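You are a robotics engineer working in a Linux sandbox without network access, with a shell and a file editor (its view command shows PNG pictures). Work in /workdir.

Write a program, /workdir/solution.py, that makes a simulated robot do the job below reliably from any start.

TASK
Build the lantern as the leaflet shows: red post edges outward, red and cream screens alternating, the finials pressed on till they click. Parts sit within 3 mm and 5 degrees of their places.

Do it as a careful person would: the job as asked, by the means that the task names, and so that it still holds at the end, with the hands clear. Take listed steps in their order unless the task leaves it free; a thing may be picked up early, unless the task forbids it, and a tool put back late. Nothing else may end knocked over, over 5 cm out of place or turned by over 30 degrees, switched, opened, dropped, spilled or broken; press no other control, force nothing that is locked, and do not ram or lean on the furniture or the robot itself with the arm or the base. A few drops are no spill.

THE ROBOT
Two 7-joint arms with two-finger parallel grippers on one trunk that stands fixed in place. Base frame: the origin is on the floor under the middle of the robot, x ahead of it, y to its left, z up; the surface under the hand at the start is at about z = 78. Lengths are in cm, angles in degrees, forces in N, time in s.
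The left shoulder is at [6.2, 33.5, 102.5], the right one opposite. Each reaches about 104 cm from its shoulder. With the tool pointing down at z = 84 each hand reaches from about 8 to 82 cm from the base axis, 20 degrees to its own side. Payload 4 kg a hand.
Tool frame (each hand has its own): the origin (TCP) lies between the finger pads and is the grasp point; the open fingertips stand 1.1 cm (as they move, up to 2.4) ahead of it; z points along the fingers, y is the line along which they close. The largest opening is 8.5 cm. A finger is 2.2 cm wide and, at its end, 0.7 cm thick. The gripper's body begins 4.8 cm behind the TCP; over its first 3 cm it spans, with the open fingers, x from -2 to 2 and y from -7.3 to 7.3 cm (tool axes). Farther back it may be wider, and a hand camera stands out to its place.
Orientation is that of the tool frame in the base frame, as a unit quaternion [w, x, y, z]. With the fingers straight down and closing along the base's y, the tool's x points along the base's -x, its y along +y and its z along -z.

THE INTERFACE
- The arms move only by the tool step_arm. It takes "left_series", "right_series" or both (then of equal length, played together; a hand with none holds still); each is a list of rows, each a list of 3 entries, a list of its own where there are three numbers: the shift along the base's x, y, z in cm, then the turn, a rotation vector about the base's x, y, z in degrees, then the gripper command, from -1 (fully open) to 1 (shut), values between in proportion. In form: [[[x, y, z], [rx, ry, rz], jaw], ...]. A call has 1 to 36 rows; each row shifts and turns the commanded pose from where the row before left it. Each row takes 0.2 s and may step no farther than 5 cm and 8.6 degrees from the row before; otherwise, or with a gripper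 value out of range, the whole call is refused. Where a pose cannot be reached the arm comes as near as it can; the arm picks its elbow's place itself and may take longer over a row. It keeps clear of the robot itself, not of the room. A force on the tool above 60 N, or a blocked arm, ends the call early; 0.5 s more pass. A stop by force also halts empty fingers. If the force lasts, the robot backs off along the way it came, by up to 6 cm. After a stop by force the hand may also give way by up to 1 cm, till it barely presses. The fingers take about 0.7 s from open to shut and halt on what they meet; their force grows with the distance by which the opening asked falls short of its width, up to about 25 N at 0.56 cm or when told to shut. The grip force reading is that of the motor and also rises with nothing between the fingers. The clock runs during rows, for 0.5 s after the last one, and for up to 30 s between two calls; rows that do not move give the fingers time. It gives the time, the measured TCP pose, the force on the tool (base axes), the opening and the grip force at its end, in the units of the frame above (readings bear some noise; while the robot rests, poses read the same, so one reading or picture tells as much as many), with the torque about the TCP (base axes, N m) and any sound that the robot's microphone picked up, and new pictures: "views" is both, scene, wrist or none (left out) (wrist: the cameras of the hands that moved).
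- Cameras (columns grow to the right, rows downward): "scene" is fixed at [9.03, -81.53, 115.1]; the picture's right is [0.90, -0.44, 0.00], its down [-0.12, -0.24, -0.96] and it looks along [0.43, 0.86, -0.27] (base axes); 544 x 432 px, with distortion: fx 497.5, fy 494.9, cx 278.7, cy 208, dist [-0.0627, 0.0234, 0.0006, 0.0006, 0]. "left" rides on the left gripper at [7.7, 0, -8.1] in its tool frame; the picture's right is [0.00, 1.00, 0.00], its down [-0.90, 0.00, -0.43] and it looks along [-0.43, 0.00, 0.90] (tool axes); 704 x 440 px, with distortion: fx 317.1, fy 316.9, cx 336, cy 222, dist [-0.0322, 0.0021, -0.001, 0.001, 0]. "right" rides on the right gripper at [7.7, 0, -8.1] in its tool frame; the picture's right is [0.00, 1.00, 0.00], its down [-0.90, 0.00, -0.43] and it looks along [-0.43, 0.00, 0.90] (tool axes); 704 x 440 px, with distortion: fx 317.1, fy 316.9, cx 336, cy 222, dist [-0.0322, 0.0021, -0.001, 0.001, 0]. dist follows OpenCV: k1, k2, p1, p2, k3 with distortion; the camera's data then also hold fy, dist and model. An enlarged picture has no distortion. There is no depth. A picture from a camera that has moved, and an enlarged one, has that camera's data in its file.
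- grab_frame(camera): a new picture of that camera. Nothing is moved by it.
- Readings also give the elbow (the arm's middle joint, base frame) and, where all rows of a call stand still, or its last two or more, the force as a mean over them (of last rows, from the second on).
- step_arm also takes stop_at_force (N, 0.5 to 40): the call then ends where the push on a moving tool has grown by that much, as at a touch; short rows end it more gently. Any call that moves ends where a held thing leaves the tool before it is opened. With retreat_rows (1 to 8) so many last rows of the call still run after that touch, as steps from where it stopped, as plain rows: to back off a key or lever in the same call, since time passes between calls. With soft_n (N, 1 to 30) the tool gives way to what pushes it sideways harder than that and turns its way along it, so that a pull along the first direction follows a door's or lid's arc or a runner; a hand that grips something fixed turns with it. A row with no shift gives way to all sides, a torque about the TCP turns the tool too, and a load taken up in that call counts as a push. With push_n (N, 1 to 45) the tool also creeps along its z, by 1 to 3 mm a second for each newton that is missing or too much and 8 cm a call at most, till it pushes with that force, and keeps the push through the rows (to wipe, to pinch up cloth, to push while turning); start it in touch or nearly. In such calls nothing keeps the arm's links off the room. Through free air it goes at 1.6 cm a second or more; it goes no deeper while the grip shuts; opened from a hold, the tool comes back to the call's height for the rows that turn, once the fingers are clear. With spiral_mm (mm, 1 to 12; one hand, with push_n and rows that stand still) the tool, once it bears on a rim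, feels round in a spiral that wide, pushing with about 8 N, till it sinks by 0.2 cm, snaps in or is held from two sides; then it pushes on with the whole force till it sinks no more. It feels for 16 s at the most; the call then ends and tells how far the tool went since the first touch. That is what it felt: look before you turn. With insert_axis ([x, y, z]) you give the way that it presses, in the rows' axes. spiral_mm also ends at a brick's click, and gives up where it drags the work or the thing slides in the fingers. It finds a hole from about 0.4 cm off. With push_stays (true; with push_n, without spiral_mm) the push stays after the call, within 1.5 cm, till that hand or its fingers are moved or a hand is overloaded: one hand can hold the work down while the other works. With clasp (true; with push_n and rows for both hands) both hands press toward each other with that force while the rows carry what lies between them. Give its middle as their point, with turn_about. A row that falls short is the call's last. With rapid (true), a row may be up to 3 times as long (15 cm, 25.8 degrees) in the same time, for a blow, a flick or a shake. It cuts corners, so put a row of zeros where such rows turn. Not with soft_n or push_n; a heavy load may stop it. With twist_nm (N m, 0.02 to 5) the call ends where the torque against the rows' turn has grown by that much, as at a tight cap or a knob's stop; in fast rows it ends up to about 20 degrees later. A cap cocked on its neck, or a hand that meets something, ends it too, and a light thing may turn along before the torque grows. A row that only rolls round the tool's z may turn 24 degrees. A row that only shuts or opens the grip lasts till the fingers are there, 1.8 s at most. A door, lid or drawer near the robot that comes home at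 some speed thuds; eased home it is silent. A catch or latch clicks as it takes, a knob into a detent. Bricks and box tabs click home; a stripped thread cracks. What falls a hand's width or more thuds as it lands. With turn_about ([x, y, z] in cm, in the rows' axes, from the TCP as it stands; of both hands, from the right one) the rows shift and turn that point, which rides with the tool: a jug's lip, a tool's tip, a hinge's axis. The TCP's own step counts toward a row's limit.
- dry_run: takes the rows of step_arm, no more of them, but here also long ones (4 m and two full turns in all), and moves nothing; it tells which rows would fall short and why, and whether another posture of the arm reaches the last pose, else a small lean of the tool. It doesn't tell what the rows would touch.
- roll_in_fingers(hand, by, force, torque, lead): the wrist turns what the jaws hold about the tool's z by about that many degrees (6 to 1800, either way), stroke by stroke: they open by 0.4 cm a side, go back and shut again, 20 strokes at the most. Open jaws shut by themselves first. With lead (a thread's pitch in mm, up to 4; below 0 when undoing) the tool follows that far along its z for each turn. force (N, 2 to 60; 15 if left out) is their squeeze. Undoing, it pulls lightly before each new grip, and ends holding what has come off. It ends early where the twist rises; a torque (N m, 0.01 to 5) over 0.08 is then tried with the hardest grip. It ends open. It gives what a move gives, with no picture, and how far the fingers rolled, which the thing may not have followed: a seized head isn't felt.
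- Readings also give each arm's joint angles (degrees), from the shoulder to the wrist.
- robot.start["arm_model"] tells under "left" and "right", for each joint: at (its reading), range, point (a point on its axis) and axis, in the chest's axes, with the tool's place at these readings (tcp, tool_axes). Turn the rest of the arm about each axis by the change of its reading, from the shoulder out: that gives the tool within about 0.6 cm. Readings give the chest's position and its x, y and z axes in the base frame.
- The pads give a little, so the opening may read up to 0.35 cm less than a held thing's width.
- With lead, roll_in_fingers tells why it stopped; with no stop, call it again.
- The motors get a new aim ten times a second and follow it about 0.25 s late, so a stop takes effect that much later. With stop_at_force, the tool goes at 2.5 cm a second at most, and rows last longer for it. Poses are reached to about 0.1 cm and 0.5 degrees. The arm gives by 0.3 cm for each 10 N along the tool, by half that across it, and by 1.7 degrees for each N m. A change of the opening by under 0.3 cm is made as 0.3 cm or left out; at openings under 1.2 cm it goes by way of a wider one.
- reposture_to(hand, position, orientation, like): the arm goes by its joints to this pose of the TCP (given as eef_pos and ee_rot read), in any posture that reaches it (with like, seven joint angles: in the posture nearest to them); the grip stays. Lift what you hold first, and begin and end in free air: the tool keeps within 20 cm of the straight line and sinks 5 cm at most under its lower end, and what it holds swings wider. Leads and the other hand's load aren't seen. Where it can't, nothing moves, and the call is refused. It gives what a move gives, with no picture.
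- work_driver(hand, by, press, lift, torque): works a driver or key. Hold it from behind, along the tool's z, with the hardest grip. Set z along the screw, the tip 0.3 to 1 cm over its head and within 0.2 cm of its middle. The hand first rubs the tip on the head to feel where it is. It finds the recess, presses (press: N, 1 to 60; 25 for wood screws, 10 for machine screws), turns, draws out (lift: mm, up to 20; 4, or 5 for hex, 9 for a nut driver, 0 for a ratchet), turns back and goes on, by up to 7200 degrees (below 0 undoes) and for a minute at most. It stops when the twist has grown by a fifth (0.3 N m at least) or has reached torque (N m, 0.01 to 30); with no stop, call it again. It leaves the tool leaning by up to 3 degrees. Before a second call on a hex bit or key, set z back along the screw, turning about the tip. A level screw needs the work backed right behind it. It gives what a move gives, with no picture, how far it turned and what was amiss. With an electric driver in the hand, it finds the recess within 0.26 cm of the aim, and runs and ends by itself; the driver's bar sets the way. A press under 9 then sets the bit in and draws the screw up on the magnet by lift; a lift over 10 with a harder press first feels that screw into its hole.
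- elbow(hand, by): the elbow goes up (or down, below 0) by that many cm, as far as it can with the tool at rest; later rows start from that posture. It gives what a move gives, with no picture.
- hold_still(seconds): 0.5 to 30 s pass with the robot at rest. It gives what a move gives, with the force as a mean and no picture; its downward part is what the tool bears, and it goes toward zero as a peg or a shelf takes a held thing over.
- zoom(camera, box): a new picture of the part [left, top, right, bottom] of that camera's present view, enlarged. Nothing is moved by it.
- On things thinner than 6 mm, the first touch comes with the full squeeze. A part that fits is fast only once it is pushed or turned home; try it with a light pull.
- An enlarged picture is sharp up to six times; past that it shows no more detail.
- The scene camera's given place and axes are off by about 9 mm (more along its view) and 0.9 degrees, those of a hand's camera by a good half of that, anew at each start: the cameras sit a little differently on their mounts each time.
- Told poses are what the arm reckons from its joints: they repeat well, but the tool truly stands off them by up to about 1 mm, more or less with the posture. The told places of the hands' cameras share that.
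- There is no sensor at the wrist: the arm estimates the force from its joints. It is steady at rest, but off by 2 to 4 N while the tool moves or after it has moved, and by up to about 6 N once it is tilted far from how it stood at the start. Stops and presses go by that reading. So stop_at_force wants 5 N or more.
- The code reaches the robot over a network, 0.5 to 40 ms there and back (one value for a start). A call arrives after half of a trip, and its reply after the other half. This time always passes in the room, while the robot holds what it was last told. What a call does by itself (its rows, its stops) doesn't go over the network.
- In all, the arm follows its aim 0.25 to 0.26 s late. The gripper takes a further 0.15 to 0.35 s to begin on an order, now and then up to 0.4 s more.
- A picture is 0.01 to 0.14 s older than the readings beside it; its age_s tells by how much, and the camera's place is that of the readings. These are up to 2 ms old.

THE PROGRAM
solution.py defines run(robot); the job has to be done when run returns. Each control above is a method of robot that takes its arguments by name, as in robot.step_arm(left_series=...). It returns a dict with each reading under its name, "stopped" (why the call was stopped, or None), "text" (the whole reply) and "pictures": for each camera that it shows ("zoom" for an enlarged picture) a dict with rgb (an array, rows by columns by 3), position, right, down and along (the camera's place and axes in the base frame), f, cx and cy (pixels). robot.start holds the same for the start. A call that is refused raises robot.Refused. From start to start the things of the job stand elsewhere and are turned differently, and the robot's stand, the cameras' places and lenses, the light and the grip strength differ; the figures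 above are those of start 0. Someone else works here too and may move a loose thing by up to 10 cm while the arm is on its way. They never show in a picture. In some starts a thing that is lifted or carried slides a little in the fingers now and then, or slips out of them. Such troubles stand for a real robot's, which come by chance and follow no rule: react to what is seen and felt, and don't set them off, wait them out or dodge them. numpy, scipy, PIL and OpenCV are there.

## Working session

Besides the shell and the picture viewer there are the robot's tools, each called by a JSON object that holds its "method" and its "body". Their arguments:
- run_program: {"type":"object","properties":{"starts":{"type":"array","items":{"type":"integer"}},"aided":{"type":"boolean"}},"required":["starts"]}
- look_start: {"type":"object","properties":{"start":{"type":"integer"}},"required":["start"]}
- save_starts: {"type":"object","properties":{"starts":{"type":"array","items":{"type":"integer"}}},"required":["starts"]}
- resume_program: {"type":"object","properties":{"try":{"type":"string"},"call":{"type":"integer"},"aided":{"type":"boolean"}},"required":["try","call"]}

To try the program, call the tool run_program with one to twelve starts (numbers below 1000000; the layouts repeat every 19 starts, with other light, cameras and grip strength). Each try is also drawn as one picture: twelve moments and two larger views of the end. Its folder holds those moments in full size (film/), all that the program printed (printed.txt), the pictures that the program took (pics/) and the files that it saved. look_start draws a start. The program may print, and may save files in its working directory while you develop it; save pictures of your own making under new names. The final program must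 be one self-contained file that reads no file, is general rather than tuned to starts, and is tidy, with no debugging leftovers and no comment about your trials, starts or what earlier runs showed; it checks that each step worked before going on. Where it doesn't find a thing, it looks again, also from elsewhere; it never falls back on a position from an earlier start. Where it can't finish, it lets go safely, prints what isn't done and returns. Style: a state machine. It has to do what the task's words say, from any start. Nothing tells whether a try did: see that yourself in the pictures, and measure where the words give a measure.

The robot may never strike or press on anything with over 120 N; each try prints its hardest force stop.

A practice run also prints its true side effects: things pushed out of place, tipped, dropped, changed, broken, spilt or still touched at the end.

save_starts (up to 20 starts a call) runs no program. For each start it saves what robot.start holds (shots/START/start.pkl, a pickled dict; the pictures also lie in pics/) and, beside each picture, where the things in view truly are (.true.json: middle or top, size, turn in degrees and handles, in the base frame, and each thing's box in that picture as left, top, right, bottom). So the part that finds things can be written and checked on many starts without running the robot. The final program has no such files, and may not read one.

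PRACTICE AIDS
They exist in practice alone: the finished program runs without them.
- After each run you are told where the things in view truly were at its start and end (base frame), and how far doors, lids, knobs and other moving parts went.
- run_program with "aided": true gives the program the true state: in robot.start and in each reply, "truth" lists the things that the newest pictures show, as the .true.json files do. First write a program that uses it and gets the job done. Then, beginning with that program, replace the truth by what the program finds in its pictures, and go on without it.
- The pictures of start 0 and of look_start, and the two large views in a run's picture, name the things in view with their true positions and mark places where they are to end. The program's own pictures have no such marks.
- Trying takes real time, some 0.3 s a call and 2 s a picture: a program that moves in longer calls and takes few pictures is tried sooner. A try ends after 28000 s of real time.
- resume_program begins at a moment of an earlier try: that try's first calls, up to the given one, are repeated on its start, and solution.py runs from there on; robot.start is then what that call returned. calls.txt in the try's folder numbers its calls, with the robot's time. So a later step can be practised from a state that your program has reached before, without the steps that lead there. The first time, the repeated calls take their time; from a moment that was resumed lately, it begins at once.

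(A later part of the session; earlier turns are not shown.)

```bash
cd /workdir; cat src/a_geometry.py src/b_shapes.py
```

```text
"""Builds the six-sided lantern in the leaflet's order.

Candle, posts, red screens, cream screens, top ring, finials.  Things are found by fitting
their outlines to the pictures of the hand cameras, whose mounts are measured first.  Every
part is looked at before it is taken, in the fingers before it is set in, and again after.
Lengths are in cm, angles in degrees, forces in N.
"""
import contextlib
import copy
import enum
import functools
import itertools
import math

import cv2
import numpy as np
from scipy import ndimage
from scipy.spatial.transform import Rotation

# ------------------------------------------------------------------------------ geometry

UP = np.array([0.0, 0.0, 1.0])
TOOL_DOWN = np.diag([-1.0, 1.0, -1.0])


def vec(*values):
    return np.array(values, float)


def norm(v):
    return np.linalg.norm(v, axis=-1)


def unit(v):
    return v / np.maximum(norm(v), 1e-12)[..., None]


def wrap(angle, period=360.0):
    return (angle + period / 2) % period - period / 2


def heading(angle):
    return vec(math.cos(math.radians(angle)), math.sin(math.radians(angle)), 0)


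def azimuth(v):
    return math.degrees(math.atan2(v[1], v[0]))


def angle_between(a, b):
    return math.degrees(math.acos(np.clip(unit(a) @ unit(b), -1, 1)))


def turn(rotvec):
    """The matrix of a rotation vector."""
    return cv2.Rodrigues(np.radians(np.asarray(rotvec, float)))[0]


def rotvec_of(matrix):
    return np.degrees(Rotation.from_matrix(matrix).as_rotvec())


def swing(a, b):
    """The shortest rotation that takes direction a to direction b."""
    return turn(unit(np.cross(a, b)) * angle_between(a, b))


def tool_axes(yaw, tilt=0.0):
    """Fingers down, closing across the heading yaw, then tipped toward that heading."""
    return turn([0, 0, yaw]) @ turn([0, -tilt, 0]) @ TOOL_DOWN


class Pose:
    """A frame: its origin p and its axes, the columns of R."""

    def __init__(self, p=(0, 0, 0), R=None):
        self.p = np.array(p, float)
        self.R = np.eye(3) if R is None else R

    @staticmethod
    def flat(p, yaw=0.0):
        return Pose(p, turn([0, 0, yaw]))

    @staticmethod
    def lying(p, direction):
        """A frame whose z lies level along the heading and whose x points up."""
        z = heading(direction)
        return Pose(p, np.column_stack([UP, np.cross(z, UP), z]))

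    def __matmul__(self, other):
        if isinstance(other, Pose):
            return Pose(self.p + self.R @ other.p, self.R @ other.R)
        return np.asarray(other, float) @ self.R.T + self.p

    def inv(self):
        return Pose(-self.p @ self.R, self.R.T)

    def shifted(self, shift):
        return Pose(self.p + shift, self.R)

    def raised(self, height):
        return self.shifted(height * UP)

    def backed(self, distance):
        return self.shifted(-distance * self.axis)

    def spun(self, yaw):
        """Turned about its own z."""
        return Pose(self.p, self.R @ turn([0, 0, yaw]))

    def turned(self, rotation, about):
        return Pose(about + rotation @ (self.p - about), rotation @ self.R)

    def nudged(self, step, frame):
        """Moved by three shifts and three turns in the given frame."""
        return frame @ Pose(step[:3], turn(step[3:])) @ frame.inv() @ self

    def angle_to(self, other):
        return float(norm(rotvec_of(self.R.T @ other.R)))

    @property
    def yaw(self):
        return azimuth(self.R[:, 0])

    @property
    def axis(self):
        return self.R[:, 2]

    @property
    def lean(self):
        return angle_between(self.axis, UP)


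def polygon(radius, sides=6, phase=0.0):
    return np.array([radius * heading(phase + 360 * k / sides)[:2] for k in range(sides)])


CIRCLE = polygon(1.0, 48)


def rectangle(x0, x1, y0, y1):
    return np.array([[x0, y0], [x1, y0], [x1, y1], [x0, y1]], float)


def placed(corners, yaw, shift=(0, 0)):
    """A flat outline, shifted and then turned about the origin."""
    return (corners + shift) @ turn([0, 0, yaw])[:2, :2].T


class Prism:
    """A convex outline (anticlockwise) between two heights, kept as its bounding planes."""

    def __init__(self, corners, low, high):
        along = unit(np.roll(corners, -1, 0) - corners)
        sides = np.column_stack([along[:, 1], -along[:, 0], 0 * along[:, 0]])
        self.normals = np.vstack([sides, UP, -UP])
        self.offsets = np.r_[(sides[:, :2] * corners).sum(1), high, -low]
        self.plan, self.low, self.high = corners, low, high
        self.corners = np.array([[x, y, z] for z in (low, high) for x, y in corners])

    def distance(self, points):
        """Never more than the true distance; below zero inside."""
        beyond = points @ self.normals.T - self.offsets
        side, level = beyond[..., :-2].max(-1), beyond[..., -2:].max(-1)
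        return np.where((side > 0) & (level > 0), np.hypot(side, level), np.maximum(side, level))

    def hides(self, points, eye, grow):
        """Which sight lines from the points to the eye pass through it."""
        start = points @ self.normals.T - self.offsets - grow
        rate = (self.normals @ eye - self.offsets - grow) - start
        crossing = -start / np.where(np.abs(rate) < 1e-9, 1e-9, rate)
        enter = np.where(rate < 0, crossing, 0).max(1)
        leave = np.where(rate >= 0, crossing, 1).min(1)
        return np.maximum(enter, 0) < np.minimum(leave, 1)


class Shape:
    """What a thing shows (edges and turned surfaces about z) and what it fills (prisms)."""

    def __init__(self):
        self.edges, self.profiles, self.prisms = [], [], []

    def loop(self, corners, z):
        points = np.column_stack([corners, np.full(len(corners), float(z))])
        self.edges += list(zip(points, np.roll(points, -1, 0)))
        return self

    def uprights(self, corners, low, high):
        self.edges += [(vec(x, y, low), vec(x, y, high)) for x, y in corners]
        return self

    def solid(self, corners, low, high):
        self.prisms.append(Prism(corners, low, high))
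        return self

    def block(self, corners, low, high):
        self.loop(corners, low).loop(corners, high).uprights(corners, low, high)
        return self.solid(corners, low, high)

    def turned(self, profile, centre=(0, 0)):
        """An upright round surface, given as (height, radius) pairs from below."""
        self.profiles.append((np.array(profile, float), vec(*centre, 0)))
        return self

    def add(self, other, pose, shown=True):
        """Joins an upright shape to it, or only what that fills."""
        if shown:
            self.edges += [(pose @ a, pose @ b) for a, b in other.edges]
            self.profiles += [(profile, pose @ centre) for profile, centre in other.profiles]
        for prism in other.prisms:
            self.solid(placed(prism.plan, pose.yaw) + pose.p[:2], prism.low + pose.p[2], prism.high + pose.p[2])
        return self

    def corners(self):
        return np.vstack([prism.corners for prism in self.prisms])

    def balls(self):
        """Points along the edges of its prisms, as balls without a radius."""
        points = []
        for prism in self.prisms:
            low, high = np.split(prism.corners, 2)
            for a, b in zip([*low, *high, *low], [*np.roll(low, 1, 0), *np.roll(high, 1, 0), *high]):
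                points.append(np.linspace(a, b, 2 + int(norm(b - a) / 1.5)))
        points = np.unique(np.vstack(points).round(2), axis=0)
        return np.column_stack([points, np.zeros(len(points))])

    def outline(self, eye, step):
        """Points on its edges and contours as seen from the eye, with their directions."""
        points, tangents = [], []
        if self.edges:
            starts, ends = np.swapaxes(self.edges, 0, 1)
            counts = np.clip(np.rint(norm(ends - starts) / step), 1, 24).astype(int)
            owner = np.repeat(np.arange(len(counts)), counts)
            shares = (np.arange(len(owner)) - (np.cumsum(counts) - counts)[owner] + 0.5) / counts[owner]
            points.append(starts[owner] + shares[:, None] * (ends - starts)[owner])
            tangents.append(unit(ends - starts)[owner])
        for profile, centre in self.profiles:
            contour = turned_contour(profile, eye - centre, step)
            points.append(contour[0] + centre)
            tangents.append(contour[1])
        return np.vstack(points), np.vstack(tangents)


def cones(profile):
    """For each stretch of a surface about z, the points of the two circles that bound it."""
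    rings = [np.column_stack([radius * CIRCLE, np.full(len(CIRCLE), z)]) for z, radius in profile]
    return [np.vstack(pair) for pair in zip(rings, rings[1:])]


def turned_contour(profile, eye, step):
    """The silhouette of a surface about z: the rim of the union of its cones, as seen."""
    forward = unit(vec(0, 0, profile[:, 0].mean()) - eye)
    right = unit(np.cross(forward, vec(0.31, 0.53, 0.79)))
    screen = np.column_stack([right, np.cross(forward, right)])
    points, tangents, outside, hulls = [], [], [], []

    def flatten(world):
        return (world - eye) @ screen / ((world - eye) @ forward)[:, None] * norm(eye)

    for cone in cones(profile):
        rim = cone[cv2.convexHull(np.float32(100 * flatten(cone)), returnPoints=False)[:, 0]]
        sides, hull = np.roll(rim, -1, 0) - rim, flatten(rim)
        outward = unit(np.roll(hull, -1, 0) - hull)[:, ::-1] * [1, -1]
        ends = np.cumsum(norm(sides))
        marks = np.arange(step / 2, ends[-1], step)
        index = np.searchsorted(ends, marks)
        tangents.append(unit(sides)[index])
        points.append((rim + sides)[index] - tangents[-1] * (ends[index] - marks)[:, None])
        outside.append(flatten(points[-1]) + 0.02 * outward[index])
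        hulls.append((outward, (outward * hull).sum(1)))
    outside = np.vstack(outside)
    seen = np.all([(outside @ outward.T - offsets).max(1) > 0 for outward, offsets in hulls], axis=0)
    return np.vstack(points)[seen], np.vstack(tangents)[seen]


class Thing:
    """A shape at a pose."""

    def __init__(self, shape, pose, colour=None):
        self.shape, self.pose, self.colour = shape, pose, colour

    def at(self, pose):
        return Thing(self.shape, pose, self.colour)

    def distance(self, points):
        local = self.pose.inv() @ points
        return np.min([prism.distance(local) for prism in self.shape.prisms], axis=0)

    def hides(self, points, eye, grow):
        frame = self.pose.inv()
        local, eye = frame @ points, frame @ eye
        return np.any([prism.hides(local, eye, grow) for prism in self.shape.prisms], axis=0)

    @property
    def corners(self):
        return self.pose @ self.shape.corners

    @property
    def middle(self):
        corners = self.shape.corners
        return self.pose @ ((corners.min(0) + corners.max(0)) / 2)

    @property
    def balls(self):
        return np.column_stack([self.pose @ self.shape.balls[:, :3], self.shape.balls[:, 3]])

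    @property
    def lying(self):
        return self.pose.lean > 45


# --------------------------------------------------------------------- the kit and the hand

TABLE_Z = 78.0
BOARD = 0.8                 # thickness of the trays
RACK_TOP = 2.5              # the posts' block, over the table
BASE_HEIGHT = 2.7
WELL_DEPTH = 1.5
SOCKET_RADIUS = 8.0         # the circle of the posts
BAY_RADIUS = SOCKET_RADIUS * math.cos(math.radians(30))
POST_BODY, TENON, PIN = 12.0, 1.5, 2.0
SCREEN_WIDTH, SCREEN_THICK, SCREEN_HEIGHT = 7.0, 0.4, 11.8
RING_THICK, RING_REST = 1.0, 2.0
CANDLE_RADIUS, CANDLE_BODY, CANDLE_HEIGHT = 2.0, 5.7, 8.1
FINIAL_RADIUS, FINIAL_HEIGHT = 0.9, 2.47

RACK_PLACES = [(x, y) for x in (-3.5, 3.5) for y in (-7, 0, 7)]
PEG_PLACES = [(x, y) for x in (-17.5, -11.5) for y in (-1.5, 3.5, 8.5)]
SLOT_ROWS = (12.5, 17.0, 21.5)
SLOT_PLACES = [(x, y) for x in SLOT_ROWS for y in (-5.2, 5.2)]
POST_BOARD = rectangle(-20.5, 6.5, -11, 11)
SCREEN_BOARD = rectangle(-9, 24, -11, 11)


def make_base():
    """Origin in the middle of its top, x toward a socket."""
    shape = Shape().loop(polygon(9.7), 0).solid(polygon(9.7), -BASE_HEIGHT, 0)
    shape.solid(polygon(10.2), -BASE_HEIGHT, -1.8).loop(polygon(2.12, 24), 0)
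    for k in range(6):
        shape.loop(placed(rectangle(-0.55, 0.55, -0.45, 0.45), 60 * k, (SOCKET_RADIUS, 0)), 0)
    return shape


def make_ring():
    """Origin in the middle of its underside, x toward a hole."""
    outer, inner = polygon(9.8), polygon(5.73, 6, 30)
    shape = Shape().loop(outer, RING_THICK).loop(inner, RING_THICK)
    for k in range(6):
        shape.loop(placed(rectangle(-0.45, 0.45, -0.45, 0.45), 60 * k, (SOCKET_RADIUS, 0)), RING_THICK)
        piece = np.array([inner[5], 8.487 * heading(-30)[:2], outer[0], 8.487 * heading(30)[:2], inner[0]])
        shape.solid(placed(piece, 60 * k), 0, RING_THICK)
    return shape


def make_pin():
    """The brass pin on a post, in the post's frame."""
    top = POST_BODY + PIN
    shape = Shape().turned([(POST_BODY + 0.3, 0.345), (top - 0.25, 0.345), (top, 0.225)])
    return shape.loop(polygon(0.225, 12), top).solid(polygon(0.34, 8), POST_BODY, top - 0.2)


def make_pin_in_hole():
    """What shows of a pin over the ring, and its hole there."""
    level = POST_BODY + RING_THICK
    shape = Shape().add(make_pin(), Pose()).loop(rectangle(-0.45, 0.45, -0.45, 0.45), level)
    return shape.solid(polygon(2), level - 0.5, level - 0.05)


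def make_post():
    """Origin at its shoulder, x toward the red edge, z toward the pin."""
    half = np.array([[0.007, 1.188], [-0.283, 1.02], [0.007, 0.518],
                     [-0.452, 0.253], [-0.742, 0.755], [-0.98, 0.618]])
    section = np.vstack([[[0.693, 0]], half, [[-0.624, 0]], half[::-1] * [1, -1]])
    shape = Shape().loop(section, POST_BODY).loop(section, 0)
    shape.uprights(section[[1, 2, 5, 6, 8, 9, 12, 13]], 0, POST_BODY)
    shape.uprights([[0.79, 0], [0.575, 0.205], [0.575, -0.205]], 0.2, POST_BODY - 0.2)
    shape.solid(section[[0, 1, 6, 8, 13]], 0, POST_BODY)
    return shape.block(rectangle(-0.5, 0.5, -0.4, 0.4), -TENON, 0).add(make_pin(), Pose())


def make_screen():
    """Origin in the middle of its foot, x square to its faces."""
    plan = rectangle(-SCREEN_THICK / 2, SCREEN_THICK / 2, -SCREEN_WIDTH / 2, SCREEN_WIDTH / 2)
    shape = Shape().block(plan, 0, SCREEN_HEIGHT)
    panel = rectangle(-SCREEN_WIDTH / 2 + 0.6, SCREEN_WIDTH / 2 - 0.6, 0.6, SCREEN_HEIGHT - 0.6)
    for x in (-SCREEN_THICK / 2, SCREEN_THICK / 2):
        corners = np.column_stack([np.full(4, x), panel])
        shape.edges += list(zip(corners, np.roll(corners, -1, 0)))
    return shape


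def make_flame():
    shape = Shape().turned([(6.2, 0.45), (6.5, 0.5), (CANDLE_HEIGHT, 0.08)])
    return shape.solid(polygon(0.42), CANDLE_BODY, 6.8).solid(polygon(0.08), 6.8, CANDLE_HEIGHT)


def make_candle():
    shape = Shape().turned([(0, CANDLE_RADIUS), (CANDLE_BODY, CANDLE_RADIUS)])
    return shape.solid(polygon(CANDLE_RADIUS, 12), 0, CANDLE_BODY).add(make_flame(), Pose())


def make_finial():
    shape = Shape().turned([(0, 0.78), (0.2, FINIAL_RADIUS), (1.33, FINIAL_RADIUS), (1.72, 0.61),
                            (2.04, 0.6), (FINIAL_HEIGHT, 0.17)])
    return shape.solid(polygon(0.88, 12), 0.1, 1.4).solid(polygon(0.58, 8), 1.4, 2.3)


def make_post_tray():
    """Origin on the table amid the posts, x away from the finials' pegs."""
    shape = Shape().loop(POST_BOARD, BOARD).solid(POST_BOARD, 0, BOARD)
    block = rectangle(-6.5, 6.5, -11, 11)
    shape.loop(block, RACK_TOP).solid(block, 0, RACK_TOP)
    for place in PEG_PLACES:
        shape.solid(polygon(0.3) + place, 0, BOARD + 0.9)
    return shape


def make_screen_tray():
    """Origin on the table under the ring's place, x toward the screens."""
    shape = Shape().loop(SCREEN_BOARD, BOARD).solid(SCREEN_BOARD, 0, BOARD)
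    for y in (-4, 4):
        shape.solid(rectangle(-8, 8, y - 0.6, y + 0.6), 0, RING_REST)
    for x in SLOT_ROWS:
        shape.solid(rectangle(x - 0.8, x + 0.8, -10, 10), 0, 2.8)
    return shape


BASE, RING, POST, SCREEN = make_base(), make_ring(), make_post(), make_screen()
CANDLE, FLAME, FINIAL = make_candle(), make_flame(), make_finial()
POST_PIN, PIN_IN_HOLE = make_pin(), make_pin_in_hole()
POST_TRAY, SCREEN_TRAY = make_post_tray(), make_screen_tray()

HAND = Shape().solid(rectangle(-5, 10, -8, 8), -36, 3)
UNKNOWN = Shape().solid(rectangle(0, 120, -90, 90), 0, 24)      # what may stand on a table not yet seen
OPEN = 8.5


def fingertip(opening):
    """How far the fingertips stand ahead of the TCP."""
    return math.sqrt(5.715 ** 2 - (opening / 2 - 0.6) ** 2) - 3.295


@functools.lru_cache(maxsize=64)
def fingers_shape(opening):
    """The two fingers as they block the hand camera's view, in the tool frame."""
    shape, tip, inner = Shape(), fingertip(opening), opening / 2
    for sign in (1, -1):
        for half, y0, y1, z0, z1 in ((1.1, inner, inner + 0.65, tip - 3.8, tip),
                                     (0.75, inner, inner + 1.25, tip - 4.2, tip - 0.65),
                                     (1.4, inner, inner + 2.6, tip - 8, tip - 3.6),
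                                     (1.95, inner + 1.6, 7.3, -10, tip - 4.2)):
            shape.solid(rectangle(-half, half, *sorted((sign * y0, sign * y1))), z0, z1)
    return shape


def make_pads():
    """The edges of the fully open pads that the hand camera sees, in the tool frame."""
    shape, back = Shape(), -2.77
    for inner, joint, outer in np.outer((1, -1), (4.2, 4.35, 4.86)):
        shape.solid(rectangle(-1.1, 1.1, *sorted((inner, outer))), back, 0.65)
        shape.uprights([(1.1, inner), (1.1, joint), (1.1, outer)], back, 0.4).uprights([(-1.1, inner)], back + 1, 0)
        shape.edges += [(vec(1.1, joint, z), vec(1.1, outer, z)) for z in (back, 0.65)]
        shape.edges += [(vec(1.1, y, back), vec(-0.7, y, back)) for y in (inner, joint)]
        shape.edges += [(vec(0.6, inner, 0.93), vec(-0.6, inner, 0.93))]
    return shape


PADS = make_pads()


@functools.lru_cache(maxsize=64)
def hand_balls(opening):
    """The hand as balls (x, y, z, radius) in the tool frame; the pads' corners are sharp."""
    tip, inner, balls = fingertip(opening), opening / 2, []
    knuckle = vec(6.0, -6.2 - 2.5 * opening / OPEN)
    for sign in (1, -1):
        balls += [(x, sign * (inner + y), tip - z, 0) for x in np.linspace(-1.1, 1.1, 7)
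                  for y in (0, 0.33, 0.65) for z in (0, 0.6, 1.3, 2.4, 3.8) if z == 0 or y != 0.33]
        balls += [(x, sign * (inner + 1.25), tip - z, 0) for x in (-0.75, 0, 0.75) for z in (0.65, 1.5, 3)]
        balls += [(x, sign * y, z, 1.0) for x in (-0.9, 0.9)
                  for y, z in np.linspace(vec(inner + 1.4, tip - 4.8), knuckle, 5)]
        balls += [(0, sign * y, -6.9, 2.1) for y in (1, 3)] + [(5.2, sign * 2.6, -14.5, 2.8)]
    balls += [(0, 0, -z, 4.6) for z in (12.5, 16, 20, 24, 28, 32)]
    balls += [(x, 0, -9.8, 2.2) for x in (-3.2, 0, 3.2)] + [(7.8, 0, -9.4, 2.2), (6, 0, -11.5, 2)]
    return np.array(balls)


def clearance(balls, poses, obstacles, enough=4.0):
    """For each pose, the least gap between the balls and the obstacles or the table."""
    centres = np.array([pose @ balls[:, :3] for pose in poses])
    radii = np.broadcast_to(balls[:, 3], centres.shape[:2])
    gaps = np.minimum(centres[..., 2] - TABLE_Z - radii, enough)
    for obstacle in obstacles:
        corners = obstacle.corners
        beyond = np.maximum(corners.min(0) - centres, centres - corners.max(0)).max(-1)
        near = beyond - radii < gaps
        if near.any():
            gaps[near] = np.minimum(gaps[near], obstacle.distance(centres[near]) - radii[near])
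    return gaps.min(1)
```

```bash
cd /workdir; cat src/z_debug.py; cat dev/replay.py; cat dev/build.py; ls runs | tail -40 | tr '\n' ' '
```

```text
# ---- dev only ----
import pickle as _pk, time as _tm, io as _io, base64 as _b64, traceback as _tb
np.set_printoptions(precision=2, suppress=True, linewidth=200)
class _D: plain=[]; slide=0; drop={}; lifts=0; true_slide=0; cheat=False; random=None; dropping=None; n=0; clock=0; log=None; rec=None; truth=[]; hook=None; fits=[]; t0=_tm.time(); stop=None; resume=None; job=None
def _log(*a):
    if _D.log is None: _D.log=open('log.txt','w')
    _D.log.write(' '.join(str(x) for x in a)+'\n'); _D.log.flush()
_SHAPES={k:v for k,v in list(globals().items()) if isinstance(v,(Shape,Kind))}
_NAME={id(v):k for k,v in _SHAPES.items()}
def _nm(t): return _NAME.get(id(t.shape),'lantern')
def _ps(p): return '%s az%.0f ln%.1f'%(p.p, azimuth(p.axis) if p.lean>45 else p.yaw, p.lean)
class _P(_pk.Pickler):
    def persistent_id(s,o):
        if isinstance(o,(Shape,Kind)) and id(o) in _NAME: return _NAME[id(o)]
        if isinstance(o,Rig): return 'rig'
        if isinstance(o,View): return 'none'
        if isinstance(o,type) and globals().get(o.__name__) is o: return 'c:'+o.__name__
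class _U(_pk.Unpickler):
    def persistent_load(s,k): return s.rig if k=='rig' else None if k=='none' else globals()[k[2:]] if k[:2]=='c:' else _SHAPES[k]
_call=Rig.call
def _rcall(self,name,**a):
    _D.n+=1
    try: r=_call(self,name,**a)
    except Setback as e:
        _log('  #%d'%_D.n,name,'REFUSED',e)
        if _D.rec: _pk.dump((name,a,str(e)),_D.rec); _D.rec.flush()
        raise
    if _D.rec:
        c=dict(r); c['pictures']={k:dict(v,rgb=cv2.imencode('.png',np.uint8(v['rgb']))[1].tobytes()) for k,v in (r.get('pictures') or {}).items()}
        _pk.dump((name,a,c),_D.rec); _D.rec.flush()
    if r.get('truth'): _D.truth=r['truth']
    if 'clock' in r:
        _D.clock=r['clock']; h=a.get('hand') or ('left' if 'left_series' in a else 'right')
        ex=[l for l in r['text'].split('\n') if l and not l.startswith(('left_','right_','chest','clock','truth')) and 'joints allow' not in l]
        _log('  #%d t%.0f'%(_D.n,_D.clock),name[:4],h[0],len(a.get(h+'_series',[])),{k:v for k,v in a.items() if 'series' not in k and k in('stop_at_force','push_n','soft_n','spiral_mm')} or '',r[h+'_eef_pos'],'F',r[h+'_wrist_force'],'o',r[h+'_opening'],str(ex)[:260] if ex else '')
    elif name=='dry_run':
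        if 'every row' not in r['text']: _log('  #%d dry'%_D.n,r['text'][:300])
    else: _log('  #%d'%_D.n,name)
    return r
Rig.call=_rcall
_best=best_fit
def best_fit(fits,keep=3):
    t,s=_best(fits,keep); _D.fits.append(round(s,2))
    if _D.hook: _D.hook(t,s,fits[0].views,fits[0].others)
    return t,s
def _err(t):
    key={'CANDLE':'candle','FINIAL':'finial','POST':'post','SCREEN':'screen','RING':'ring','BASE':'base'}.get(_nm(t))
    T=_D.truth.get('things',[]) if isinstance(_D.truth,dict) else _D.truth
    c=[a for a in T if key and key in a['name']]
    if not c: return ''
    m={'POST':t.pose@[-.13,0,6.25],'FINIAL':t.pose@[0,0,1.235]}.get(_nm(t),t.middle)
    a=min(c,key=lambda a:norm(np.array(a['centre'])-m))
    return 'ERR%s tyaw%s ttilt%s'%(m-a['centre'],a.get('yaw'),a.get('tilt'))
def _wrap(cls,name,show):
    f=getattr(cls,name)
    def g(self,*a,**k):
        _D.fits=[]; r=f(self,*a,**k); _log('     ',name,_D.fits[-8:],show(self,r,a)); return r
    setattr(cls,name,g)
def _th(t): return 'None' if t is None else '%s %s %s'%(_nm(t),_ps(t.pose),_err(t))
_wrap(Bench,'identify',lambda s,r,a:_th(r))
_wrap(Bench,'confirm',lambda s,r,a:_th(r)+(' moved %s'%(r.pose.p-a[0].pose.p) if r else ''))
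_wrap(Bench,'refit_base',lambda s,r,a:(r,_th(s.base)))
_wrap(Bench,'spot_base',lambda s,r,a:(r,s.base and _th(s.base)))
_wrap(Bench,'spot_tray',lambda s,r,a:(r,a[0] in s.trays and _th(s.trays[a[0]])))
_wrap(Arm,'gauge',lambda s,r,a:s.mount@s.lens-s.lens)
_wrap(Bench,'spot_ring',lambda s,r,a:[_th(t) for t in s.parts(RINGS)])
_wrap(Bench,'spot_racked',lambda s,r,a:[(t.colour,round(t.pose.yaw)) for t in s.loose if t.shape is a[0].shape])
_wrap(Bench,'calibrate',lambda s,r,a:('mount',a[0].mount@a[0].lens-a[0].lens,rotvec_of(a[0].mount.R),'wood',a[0].wood))
_wrap(Job,'withdraw',lambda s,r,a:'MISS %d sunk %.2f falls %s'%(s.seat.misses,s.sunk,{round(k,2):round(v,2) for k,v in s.falls.items()}))
_wrap(Job,'lower',lambda s,r,a:'h %.2f foot %s'%(r,(s.arm.held.pose.p-s.bench.seated(s.seat).pose.p)[:2]))
_wrap(Bench,'pinned',lambda s,r,a:r.p-s.seated(a[0]).pose.p)
_wrap(Bench,'is_seated',lambda s,r,a:(a[0].name,r))
_wrap(Arm,'see_load',lambda s,r,a:(_th(s.held),'fall %.2f'%r,'slid',s.load.pose@(_D.job.grasp.tool@[0,0,fingertip(s.width)-1])-[0,0,fingertip(s.width)-1],rotvec_of(s.load.pose.R@_D.job.grasp.tool.R)))
def _state(st):
    name=st.name.lower(); f=getattr(Job,name)
    def g(self):
        if _D.stop and _D.stop(self,st): _D.stop=None; _log('STOP'); return State.DONE
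        if _D.clock>2500 and st is not State.FINISH: _log('TIMECAP'); return State.FINISH
        extra=''
        if st is State.TAKE: extra='%s tool %s fingers %s cost %.1f direct %s'%(_th(self.part),(self.part.pose@self.grasp.tool).p,(self.part.pose@self.grasp.tool).axis,self.grasp.cost,self.grasp.direct)
        _log('== %s #%d t%.0f real%.0f'%(st.name,_D.n,_D.clock,_tm.time()-_D.t0),self.seat and '%s@%.0f'%(self.seat.name,self.seat.pose.yaw) or '',extra)
        if _D.rec and st in (State.NEXT,State.CARRY,State.PRESS,State.RECOVER):
            b=_io.BytesIO(); _P(b).dump((st.name,self.__dict__)); _pk.dump(('state',_D.n,b.getvalue()),_D.rec)
        try: return f(self)
        except Setback as e: _log('!! SETBACK',e); raise
        except Exception: _log(_tb.format_exc()); raise
    setattr(Job,name,g)
for _s in State:
    if _s is not State.DONE: _state(_s)
_set_gap=Arm.set_gap
_take=Job.take
def _inj_take(self):
    if _D.random is None: _D.random=np.random.default_rng(int(abs(self.bench.base.pose.p[0])*1000))
    R=_D.random; g=self.grasp; k=KIND_OF[self.part.shape]; s=R.uniform(.8,g.sag-.4) if g.sag and R.random()<_D.slide else 0
    def gap(arm,w):
        if w==0 and s:
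            part=min(self.bench.loose,key=lambda t:norm(t.middle-self.part.middle)); d=s*part.pose.axis
            arm.move(arm.pose.shifted(d)); part.pose=part.pose.shifted(d); _log('     INJECT slide %.2f'%s)
        return _set_gap(arm,w)
    Arm.set_gap=gap
    try: r=_take(self)
    finally: Arm.set_gap=_set_gap
    if s: self.arm.move(self.arm.pose.raised(s))
    _D.true_slide=s; c=_D.drop.get(k.name)
    if c:
        c[0]-=1
        if c[0]==0: c.pop(0); _D.dropping=R.choice([0,0,0,1,2,3,R.integers(4,16)]); _log('     INJECT drop at row',_D.dropping)
    return r
Job.take=_inj_take
_rows=Arm.rows
def _inj_rows(self,start,poses):
    rows,end=_rows(self,start,poses)
    import sys
    if _D.dropping is not None and self.load and sys._getframe(1).f_code.co_name=='follow' and len(rows)>6:
        k=min(_D.dropping,len(rows)-5); _D.dropping=None
        for row in rows[k:k+3]: row[2]=1-2*(self.width+1.0)/OPEN
    return rows,end
Arm.rows=_inj_rows
_align=Job.align
def _inj_align(self):
    r=_align(self); _log('     TRUE SLIDE %.2f'%_D.true_slide)
    return r
Job.align=_inj_align
def _restore(job,blob):
    u=_U(_io.BytesIO(blob)); u.rig=job.rig; name,d=u.load(); job.__dict__.update(d); return State[name]
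def run(robot):
    if list(robot.start.get('left_eef_pos',[]))[:2] in _D.plain: _D.slide=0
    _D.rec=open('rec.pkl','wb'); c=dict(robot.start); c['pictures']={k:{a:b for a,b in v.items() if a!='rgb'} for k,v in (c.get('pictures') or {}).items()}; _pk.dump(c,_D.rec)
    if _D.resume:
        job=Job.__new__(Job); job.rig=Rig(robot); _D.n,reading,blob=_pk.loads(_b64.b64decode(_D.resume)); _pk.dump(('resume',_D.n,(reading,blob)),_D.rec)
        if 'left_eef_pos' not in job.rig.reading: job.rig.reading=reading
        st=_restore(job,blob); first=Job.survey
        def once(self): Job.survey=first; return st
        Job.survey=once
    else: job=Job(robot)
    _D.job=job; job.run()
"""replay.py RUN FROM TO [k] : replays a recorded run offline from the last saved state before call FROM; draws all fits made between calls FROM..TO"""
import sys,glob,pickle,os,numpy as np
from PIL import Image
exec(open('/workdir/dev/vl.py').read())
exec(compile(open('/workdir/src/z_debug.py').read(),'z_debug','exec'))
def load(d):
    f=open('/workdir/runs/%s/rec.pkl'%d,'rb'); start=pickle.load(f); calls={}; states=[]; n=0
    while True:
        try: r=pickle.load(f)
        except Exception: break
        if r[0]=='state': states.append(r[1:])
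        elif r[0]=='resume': n=r[1]; calls[n]=('x',{},r[2][0]); states.append((n,r[2][1]))
        else: n+=1; calls[n]=r
    return start,calls,states
class End(BaseException): pass
class Fake:
    class Refused(Exception): pass
    def __init__(s,d,start,calls,last): s.d,s.start,s.calls,s.last=d,start,calls,last
    def __getattr__(s,name):
        def f(**a):
            n=_D.n
            if n>s.last or n not in s.calls: raise End
            nm,_,r=s.calls[n]
            if nm!=name: print('DIVERGED at',n,name,'vs',nm); raise End
            if isinstance(r,str): raise s.Refused(r)
            r=dict(r); r['pictures']={k:dict(v,rgb=cv2.imdecode(np.frombuffer(v['rgb'],'uint8'),1)) for k,v in r['pictures'].items()}
            return r
        return f
def job_at(d,n,last=1e9):
    start,calls,states=load(d); robot=Fake(d,start,calls,last); ok=[s for s in states if s[0]<=n]
    if not ok: _D.n=0; job=Job(robot); st=State.SURVEY
    else:
        _D.n,blob=ok[-1]; job=Job.__new__(Job); job.rig=Rig(robot)
        job.rig.reading=[calls[k][2] for k in sorted(calls) if k<=_D.n and isinstance(calls[k][2],dict) and 'clock' in calls[k][2]][-1]; st=_restore(job,blob)
    _D.job=job; return job,st
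def replay(d,a,b):
    job,st=job_at(d,a,b); out=[]
    _D.hook=lambda t,s,views,others: out.append((_D.n,t,s,views,others)) if _D.n>=a else None
    first=Job.survey
    if st is not State.SURVEY:
        def once(self): Job.survey=first; return st
        Job.survey=once
    try: job.run()
    except End: pass
    return job,out
_D.log=open('/tmp/replay.txt','w')
if __name__=='__main__' and len(sys.argv)>3 and sys.argv[0].endswith('replay.py'):
    job,out=replay(sys.argv[1],int(sys.argv[2]),int(sys.argv[3])); ims=[];labels=[]
    pick=eval(sys.argv[4]) if len(sys.argv)>4 else None
    for i,(n,t,s,views,others) in enumerate(out):
        print(i,n,_nm(t),round(s,2),_ps(t.pose))
        if pick is None or i in pick:
            for v in views[-2:]: ims.append(draw(v,[t],others)); labels.append('%d #%d %s %.2f'%(i,n,_nm(t),s))
    sheet(ims[:8],2,labels=labels)
_cache={}
def rec(d):
    if d not in _cache: _cache.clear(); _cache[d]=load(d)
    return _cache[d]
def reading_at(d,n):
    start,calls,_=rec(d); return ([start]+[calls[k][2] for k in sorted(calls) if k<=n and isinstance(calls[k][2],dict) and 'clock' in calls[k][2]])[-1]
def state_at(d,n):
    start,calls,states=rec(d); job=Job.__new__(Job); job.rig=Rig(Fake(d,start,calls,0)); job.rig.reading=reading_at(d,n)
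    _restore(job,[s for s in states if s[0]<=n][-1][1]); _D.job=job; return job
def view_at(job,d,n):
    name,a,r=rec(d)[1][n]; keep=job.rig.reading; job.rig.reading=reading_at(d,n); p=list(r['pictures'].values())[0]
    v=job.arms[a['camera']].view_of(dict(p,rgb=cv2.imdecode(np.frombuffer(p['rgb'],'uint8'),1))); job.rig.reading=keep; v.side=a['camera']; v.n=n; v.truth=r.get('truth'); return v
def pics_after(job,d,n):
    """the pictures taken after call n up to the next move"""
    calls=rec(d)[1]; out=[]; n+=1
    while n in calls and calls[n][0] in ('grab_frame','zoom'): out.append(view_at(job,d,n)); n+=1
    return out
def aligns(d,kind=''):
    return [(int(m[1]),m[2]) for m in re.finditer(r'== ALIGN #(\d+) \S+ \S+ (.*?) *\n',open('/workdir/runs/%s/log.txt'%d).read()) if kind in m[2]]
def true_of(thing,views):
    key={'CANDLE':'candle','FINIAL':'finial','POST':'post','SCREEN':'screen','RING':'ring','BASE':'base'}[_nm(thing)]
    m={'POST':thing.pose@[-.13,0,6.25],'FINIAL':thing.pose@[0,0,1.235]}.get(_nm(thing),thing.middle)
    c=[a for v in views for a in (v.truth or []) if key in a['name']]
    if not c: return None,None
    a=min(c,key=lambda a:norm(np.array(a['centre'])-m)); d=np.array(a['centre'])-m
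    return (d,a) if norm(d)<3 else (None,None)
def event(path):
    d,n,name,blob,reading,pics=pickle.load(open(path,'rb')); job=Job.__new__(Job); job.rig=Rig.__new__(Rig); job.rig.reading=reading; _restore(job,blob); _D.job=job; job.arm=job.carrier()
    own=[];aside=[]
    for nm,a,r in pics:
        p=list(r['pictures'].values())[0]; v=job.arms[a['camera']].view_of(dict(p,rgb=cv2.imdecode(np.frombuffer(p['rgb'],'uint8'),1))); v.truth=r.get('truth')
        if a['camera']==job.arm.side:
            if not aside: own.append(v)
        elif nm=='zoom' and not aside: aside.append(v)
    return job,own,aside
"""build.py [final] | [stop=EXPR] [resume=RUN:CALL]"""
import sys,glob,pickle,base64
src=''.join(open(f).read() for f in sorted(glob.glob('/workdir/src/[a-y]_*.py')))
if 'final' not in sys.argv:
    src+=open('/workdir/src/z_debug.py').read()
    for a in sys.argv[1:]:
        if a.startswith('stop='): src+='_D.stop=lambda j,st: %s\n'%a[5:]
        if a.startswith('set='): src+=a[4:]+'\n'
        if a.startswith('add='): src+=open(a[4:]).read()
        if a.startswith('resume='):
            d,n=a[7:].split(':'); f=open('/workdir/runs/%s/rec.pkl'%d,'rb'); reading=pickle.load(f); best=None
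            while True:
                try: r=pickle.load(f)
                except EOFError: break
                if r[0]=='state':
                    if r[1]<=int(n) and (best is None or r[1]>best[0]): best=(r[1],reading,r[2])
                elif isinstance(r[2],dict) and 'clock' in r[2]: reading=r[2]
            print('resume at call',best[0]); src+='_D.resume=%r\n'%base64.b64encode(pickle.dumps(best))
compile(src,'solution.py','exec'); open('/workdir/solution.py','w').write(src); print(src.count('\n'),'lines')
019_start21 019_start22 019_start23 019_start24 019_start25 020_start23 021_start12 021_start17 021_start21 021_start22 021_start23 021_start25 021_start26 021_start27 021_start28 021_start29 022_start21 022_start23 022_start25 022_start30 022_start31 022_start32 022_start33 022_start34 022_start35 022_start36 022_start37 022_start38 023_start35 023_start39 023_start40 023_start41 023_start42 023_start43 023_start44 023_start45 023_start46 023_start47 023_start48 023_start49 
```

```bash
cd /workdir; for r in runs/018_start*; do echo $r; grep -h -E "DROPPED|LOOKED" $r/log.txt | cut -c1-110 | tr '\n' '|'; echo; done; ls runs/018_start1 runs/018_start1/pics | head -30
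```

```text
runs/018_start1
DROPPED post 58 [56.26 28.18 86.67]|LOOKED 67|DROPPED post 77 [53.99 14.44 86.67]|LOOKED 86|DROPPED post 96 [60.89 13.31 86.65]|LOOKED 105|DROPPED screen 117 [ 57.98 -28.79  84.71]|LOOKED 126|DROPPED screen 136 [ 66.38 -39.66  84.72]|LOOKED 145|DROPPED screen 155 [ 62.47 -29.04  84.72]|LOOKED 164|
runs/018_start12
DROPPED post 58 [47.96 25.13 86.66]|LOOKED 67|DROPPED post 77 [48.05 18.16 86.66]|LOOKED 87|DROPPED post 97 [54.87 32.17 86.66]|LOOKED 106|DROPPED screen 118 [ 60.83 -19.95  84.71]|LOOKED 127|DROPPED screen 137 [ 51.82 -20.    84.73]|LOOKED 146|DROPPED screen 156 [ 51.88 -30.37  84.72]|LOOKED 165|
runs/018_start14
DROPPED post 58 [47.96 25.15 86.67]|LOOKED 67|DROPPED post 77 [54.94 25.16 86.67]|LOOKED 87|DROPPED post 97 [54.92 32.11 86.66]|LOOKED 106|DROPPED screen 118 [ 56.18 -32.5   84.7 ]|LOOKED 128|DROPPED screen 138 [ 51.66 -32.4   84.71]|LOOKED 148|DROPPED screen 158 [ 51.88 -22.06  84.71]|LOOKED 167|
runs/018_start16
DROPPED post 58 [48.04 25.14 86.66]|LOOKED 67|DROPPED post 77 [55.03 25.12 86.67]|LOOKED 86|DROPPED post 97 [48.01 18.16 86.67]|LOOKED 106|DROPPED screen 118 [ 51.49 -34.82  84.74]|LOOKED 127|DROPPED screen 137 [ 55.65 -24.32  84.73]|LOOKED 146|DROPPED screen 156 [ 51.16 -24.46  84.73]|LOOKED 165|
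runs/018_start18
DROPPED post 56 [55.12 31.66 86.66]|LOOKED 65|DROPPED post 75 [55.23 24.69 86.67]|LOOKED 84|DROPPED post 94 [48.15 31.56 86.67]|LOOKED 103|DROPPED screen 115 [ 60.66 -32.33  84.72]|LOOKED 124|DROPPED screen 134 [ 51.69 -32.79  84.71]|LOOKED 144|DROPPED screen 154 [ 60.12 -21.97  84.71]|LOOKED 163|
runs/018_start2
DROPPED post 58 [54.97 25.28 86.67]|LOOKED 67|DROPPED post 77 [54.9  32.25 86.66]|LOOKED 86|DROPPED post 96 [47.91 32.16 86.66]|LOOKED 105|DROPPED screen 117 [ 51.88 -21.1   84.69]|LOOKED 126|DROPPED screen 136 [ 60.64 -31.63  84.68]|LOOKED 146|DROPPED screen 156 [ 56.16 -31.55  84.68]|LOOKED 165|
runs/018_start4
DROPPED post 58 [55.05 25.15 86.66]|LOOKED 68|DROPPED post 78 [55.01 18.16 86.66]|LOOKED 87|DROPPED post 97 [55.09 32.15 86.66]|LOOKED 106|DROPPED screen 118 [ 52.36 -31.37  84.72]|LOOKED 127|DROPPED screen 137 [ 52.96 -21.03  84.72]|LOOKED 146|DROPPED screen 156 [ 56.87 -31.62  84.71]|LOOKED 165|
runs/018_start5
DROPPED post 58 [47.95 18.2  86.66]|LOOKED 68|DROPPED post 78 [47.95 25.16 86.66]|LOOKED 87|DROPPED post 97 [54.92 25.19 86.67]|LOOKED 106|DROPPED screen 118 [ 61.51 -31.55  84.7 ]|LOOKED 128|DROPPED screen 138 [ 57.04 -31.91  84.7 ]|LOOKED 148|DROPPED screen 158 [ 60.67 -21.22  84.71]|LOOKED 167|DROPPED ring 176 [ 39.7  -28.13  80.5 ]|LOOKED 185|
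runs/018_start7
DROPPED post 58 [57.02 19.16 86.65]|LOOKED 67|DROPPED post 77 [50.31 26.37 86.66]|LOOKED 87|DROPPED post 97 [50.04 19.41 86.66]|LOOKED 106|DROPPED screen 118 [ 51.68 -34.15  84.71]|LOOKED 127|DROPPED screen 137 [ 56.91 -24.13  84.71]|LOOKED 146|DROPPED screen 156 [ 56.15 -34.46  84.69]|LOOKED 165|DROPPED ring 174 [ 39.61 -28.03  80.5 ]|LOOKED 183|
runs/018_start9
DROPPED post 56 [54.89 32.04 86.66]|LOOKED 66|DROPPED post 76 [47.9  32.04 86.67]|LOOKED 86|DROPPED post 96 [47.92 25.06 86.66]|LOOKED 105|DROPPED screen 117 [ 56.32 -21.64  84.71]|LOOKED 126|DROPPED screen 136 [ 56.13 -31.99  84.71]|LOOKED 145|
runs/018_start1:
calls.txt
film
film.png
log.txt
pics
printed.txt
rec.pkl
solution.py

runs/018_start1/pics:
000_left.json
000_left.png
000_right.json
000_right.png
000_scene.json
000_scene.png
006_right.json
006_right.png
009_left.json
009_left.png
015_right.json
015_right.png
019_right.json
019_right.png
022_right.json
022_right.png
026_right.json
026_right.png
032_left.json
```

```bash
cd /workdir; cat dev/vl.py; sed -n '/DROPPED/,/LOOKED/p' runs/018_start1/log.txt | head -30 | cut -c1-200; grep -n "DROPPED" -B12 -A22 runs/018_start1/solution.py | tail -50
```

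```text
# offline helpers
import sys,glob,pickle,json,re,numpy as np
from PIL import Image,ImageDraw
for f in sorted(glob.glob('/workdir/src/[a-y]_*.py')): exec(compile(open(f).read(),f,'exec'))
np.set_printoptions(precision=3,suppress=True,linewidth=170)
def qpose(r,h):
    q=r[h+'_ee_rot']; return Pose(r[h+'_eef_pos'],Rotation.from_quat([q[1],q[2],q[3],q[0]]).as_matrix())
def lv(d,n,h=None,mount=None):
    p=pickle.load(open('/workdir/runs/%s/%s.pkl'%(d,n),'rb')); r=p['r']
    if h is None: h=min(('left','right'),key=lambda k:norm(np.array(r[k+'_eef_pos'])-p['position']))
    v=View(p,qpose(r,h),r[h+'_opening'],vec(7.7,0,-8.1),mount or Pose()); v.r=r; return v
def draw(v,things,others=(),k=1,crop=None,gamma=.7):
    im=(255*(v.rgb/255)**gamma).astype('uint8'); im=cv2.resize(im,None,fx=k,fy=k,interpolation=cv2.INTER_CUBIC)
    for t in things:
        tr=Trace(t,v,[o for o in others if o is not t],0)
        if len(tr.points):
            off,trust=tr.nearest(max(1,.04*tr.scale))
            for p,o,w in zip(tr.pixels,off,trust):
                good=abs(o)<1.3*max(1,.04*tr.scale) and w>.4
                cv2.circle(im,tuple(np.rint(((p+.5)*k-.5)*16).astype(int).tolist()),14,(0,255,255) if good else (255,0,255),-1,cv2.LINE_AA,4)
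    if crop is not None:
        c,w,h=crop; u=(v.project(np.array(c))*k).astype(int); x0=int(np.clip(u[0]-w//2,0,max(0,im.shape[1]-w))); y0=int(np.clip(u[1]-h//2,0,max(0,im.shape[0]-h))); im=im[y0:y0+h,x0:x0+w]
    return im
def sheet(ims,cols=2,out='/tmp/a.png',labels=None):
    h=max(i.shape[0] for i in ims); w=max(i.shape[1] for i in ims)
    M=np.zeros((h*((len(ims)+cols-1)//cols),w*cols,3),'uint8')
    for i,im in enumerate(ims):
        im=np.ascontiguousarray(im)
        if labels: cv2.putText(im,str(labels[i]),(3,14),0,.45,(0,255,0),1,cv2.LINE_AA)
        M[(i//cols)*h:(i//cols)*h+im.shape[0],(i%cols)*w:(i%cols)*w+im.shape[1]]=im
    Image.fromarray(M).save(out)
def truth(s):
    txt=open('/workdir/truth_all.txt').read().split('START ')[s%19+1]; out=[]
    for l in txt.split('\n')[1:]:
        m=re.match(r'\s*(.*?) (\[.*?\]) (\[.*?\]) (\S+) (\S+)',l)
        if m: out.append((m[1],np.array(eval(m[2])),float(m[4]),float(m[5])))
    return out
STARTS=[0,1,2,3,4,5,6,7,9,10,11,13]
def edge_resid(thing,views,others=()):
    """mean outward (right of edge direction seen from local +z) residual per straight edge, cm"""
    out={}
    E=np.array(thing.shape.edges)
    for tr in traces_of(thing,views,others,.3):
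        off,w=tr.nearest(max(1.2,.1*tr.scale)); loc=thing.pose.inv()@tr.points
        for p,o,ww,rate in zip(loc,off,w,tr.rates):
            if ww<.5: continue
            d=E[:,1]-E[:,0]; t=np.clip(((p-E[:,0])*d).sum(1)/(d*d).sum(1),0,1); dist=norm(E[:,0]+t[:,None]*d-p); k=dist.argmin()
            if dist[k]>1e-3: continue
            n=unit(np.cross(d[k],UP))
            if norm(n)<.5: n=vec(0,1,0)
            g=rate@(thing.pose.R@n)
            if abs(g)>.4*tr.scale: out.setdefault(k,[]).append(o/g)
    return out
DROPPED post 58 [56.26 28.18 86.67]
  #60 t85 step l 8  [48.92, 19.22, 104.32] F [-0.1, 0.7, -0.6] o 0.0 
  #61 grab_frame
  #63 t89 step l 18  [58.53, 20.88, 105.25] F [-0.6, 1.6, -0.7] o 0.0 
  #64 grab_frame
  #66 t94 step l 18  [55.77, 21.66, 105.46] F [0.0, 2.1, -2.7] o 0.0 
  #67 grab_frame
LOOKED 67
DROPPED post 77 [53.99 14.44 86.67]
  #79 t117 step l 14  [49.39, 4.76, 104.32] F [-0.5, 2.3, -2.4] o 0.0 
  #80 grab_frame
  #82 t120 step l 13  [56.15, 8.63, 105.28] F [-1.6, 1.0, 0.0] o 0.0 
  #83 grab_frame
  #85 t124 step l 18  [54.74, 14.29, 105.25] F [-1.4, 0.9, 0.9] o 0.0 
  #86 grab_frame
LOOKED 86
DROPPED post 96 [60.89 13.31 86.65]
  #98 t148 step l 14  [55.42, 3.64, 104.28] F [0.5, 0.5, 0.2] o 0.0 
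  #99 grab_frame
  #101 t151 step l 13  [62.09, 7.76, 105.31] F [-1.2, 1.6, -1.2] o 0.0 
  #102 grab_frame
  #104 t155 step l 18  [61.47, 17.6, 104.29] F [-0.7, 1.0, -1.3] o 0.0 
  #105 grab_frame
LOOKED 105
DROPPED screen 117 [ 57.98 -28.79  84.71]
  #119 t180 step r 21  [57.12, -29.01, 105.34] F [-1.2, -1.0, -0.8] o 0.0 
  #120 grab_frame
  #122 t183 step r 13  [60.5, -26.28, 105.42] F [-0.4, 1.2, -0.4] o 0.0 
  #123 grab_frame
  #125 t187 step r 18  [56.12, -22.53, 105.37] F [0.1, 0.2, 0.7] o 0.0 
2479-    """drop one part after another and look at it"""
2480-    b=self.bench; R=_D.random=_D.random or np.random.default_rng(int(abs(b.base.pose.p[0])*1000))
2481-    for kind in (POSTS,POSTS,POSTS,SCREENS,SCREENS,SCREENS,RINGS):
2482-        arm=self.use(kind.hand); parts=[p for p in b.loose if p.shape is kind.shape]; R.shuffle(parts)
2483-        self.seat=[s for s in b.seats if s.kind is kind][R.integers(1 if kind is RINGS else 3)]
2484-        for p in parts:
2485-            _,self.part,self.grasp=best_take(arm,[p],[t for t in self.obstacles() if t.shape is not HAND],b.seated(self.seat).pose)
2486-            if self.part: break
2487-        else: continue
2488-        _D.drop={kind.name:[1]}; src=self.part.middle
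2489-        try: self.take(); self.carry()
2490-        except Setback as e: _log('got',e)
2491:        if arm.load: _log('NOT DROPPED'); arm.let_go(5); continue
2492-        if not arm.dropped: continue
2493-        arm.dropped=None; _D.dropping=None
2494-        bb=_io.BytesIO(); _P(bb).dump(('NEXT',self.__dict__)); _pk.dump(('state',_D.n,bb.getvalue()),_D.rec)
2495:        _log('DROPPED',kind.name,_D.n,src)
2496-        point=np.r_[src[:2]+0.15*(b.base.pose.p-src)[:2],TABLE_Z+2]; out=azimuth(point-arm.shoulder)+180
2497-        for off in (-120,0,120):
2498-            try: self.look_at(point,36,tilts=(0,-10,-20),yaws=[out+off-20,out+off,out+off+20])
2499-            except Setback as e: _log('got',e)
2500-        _log('LOOKED',_D.n)
2501-    return State.DONE
2502-Job.next=_next
```

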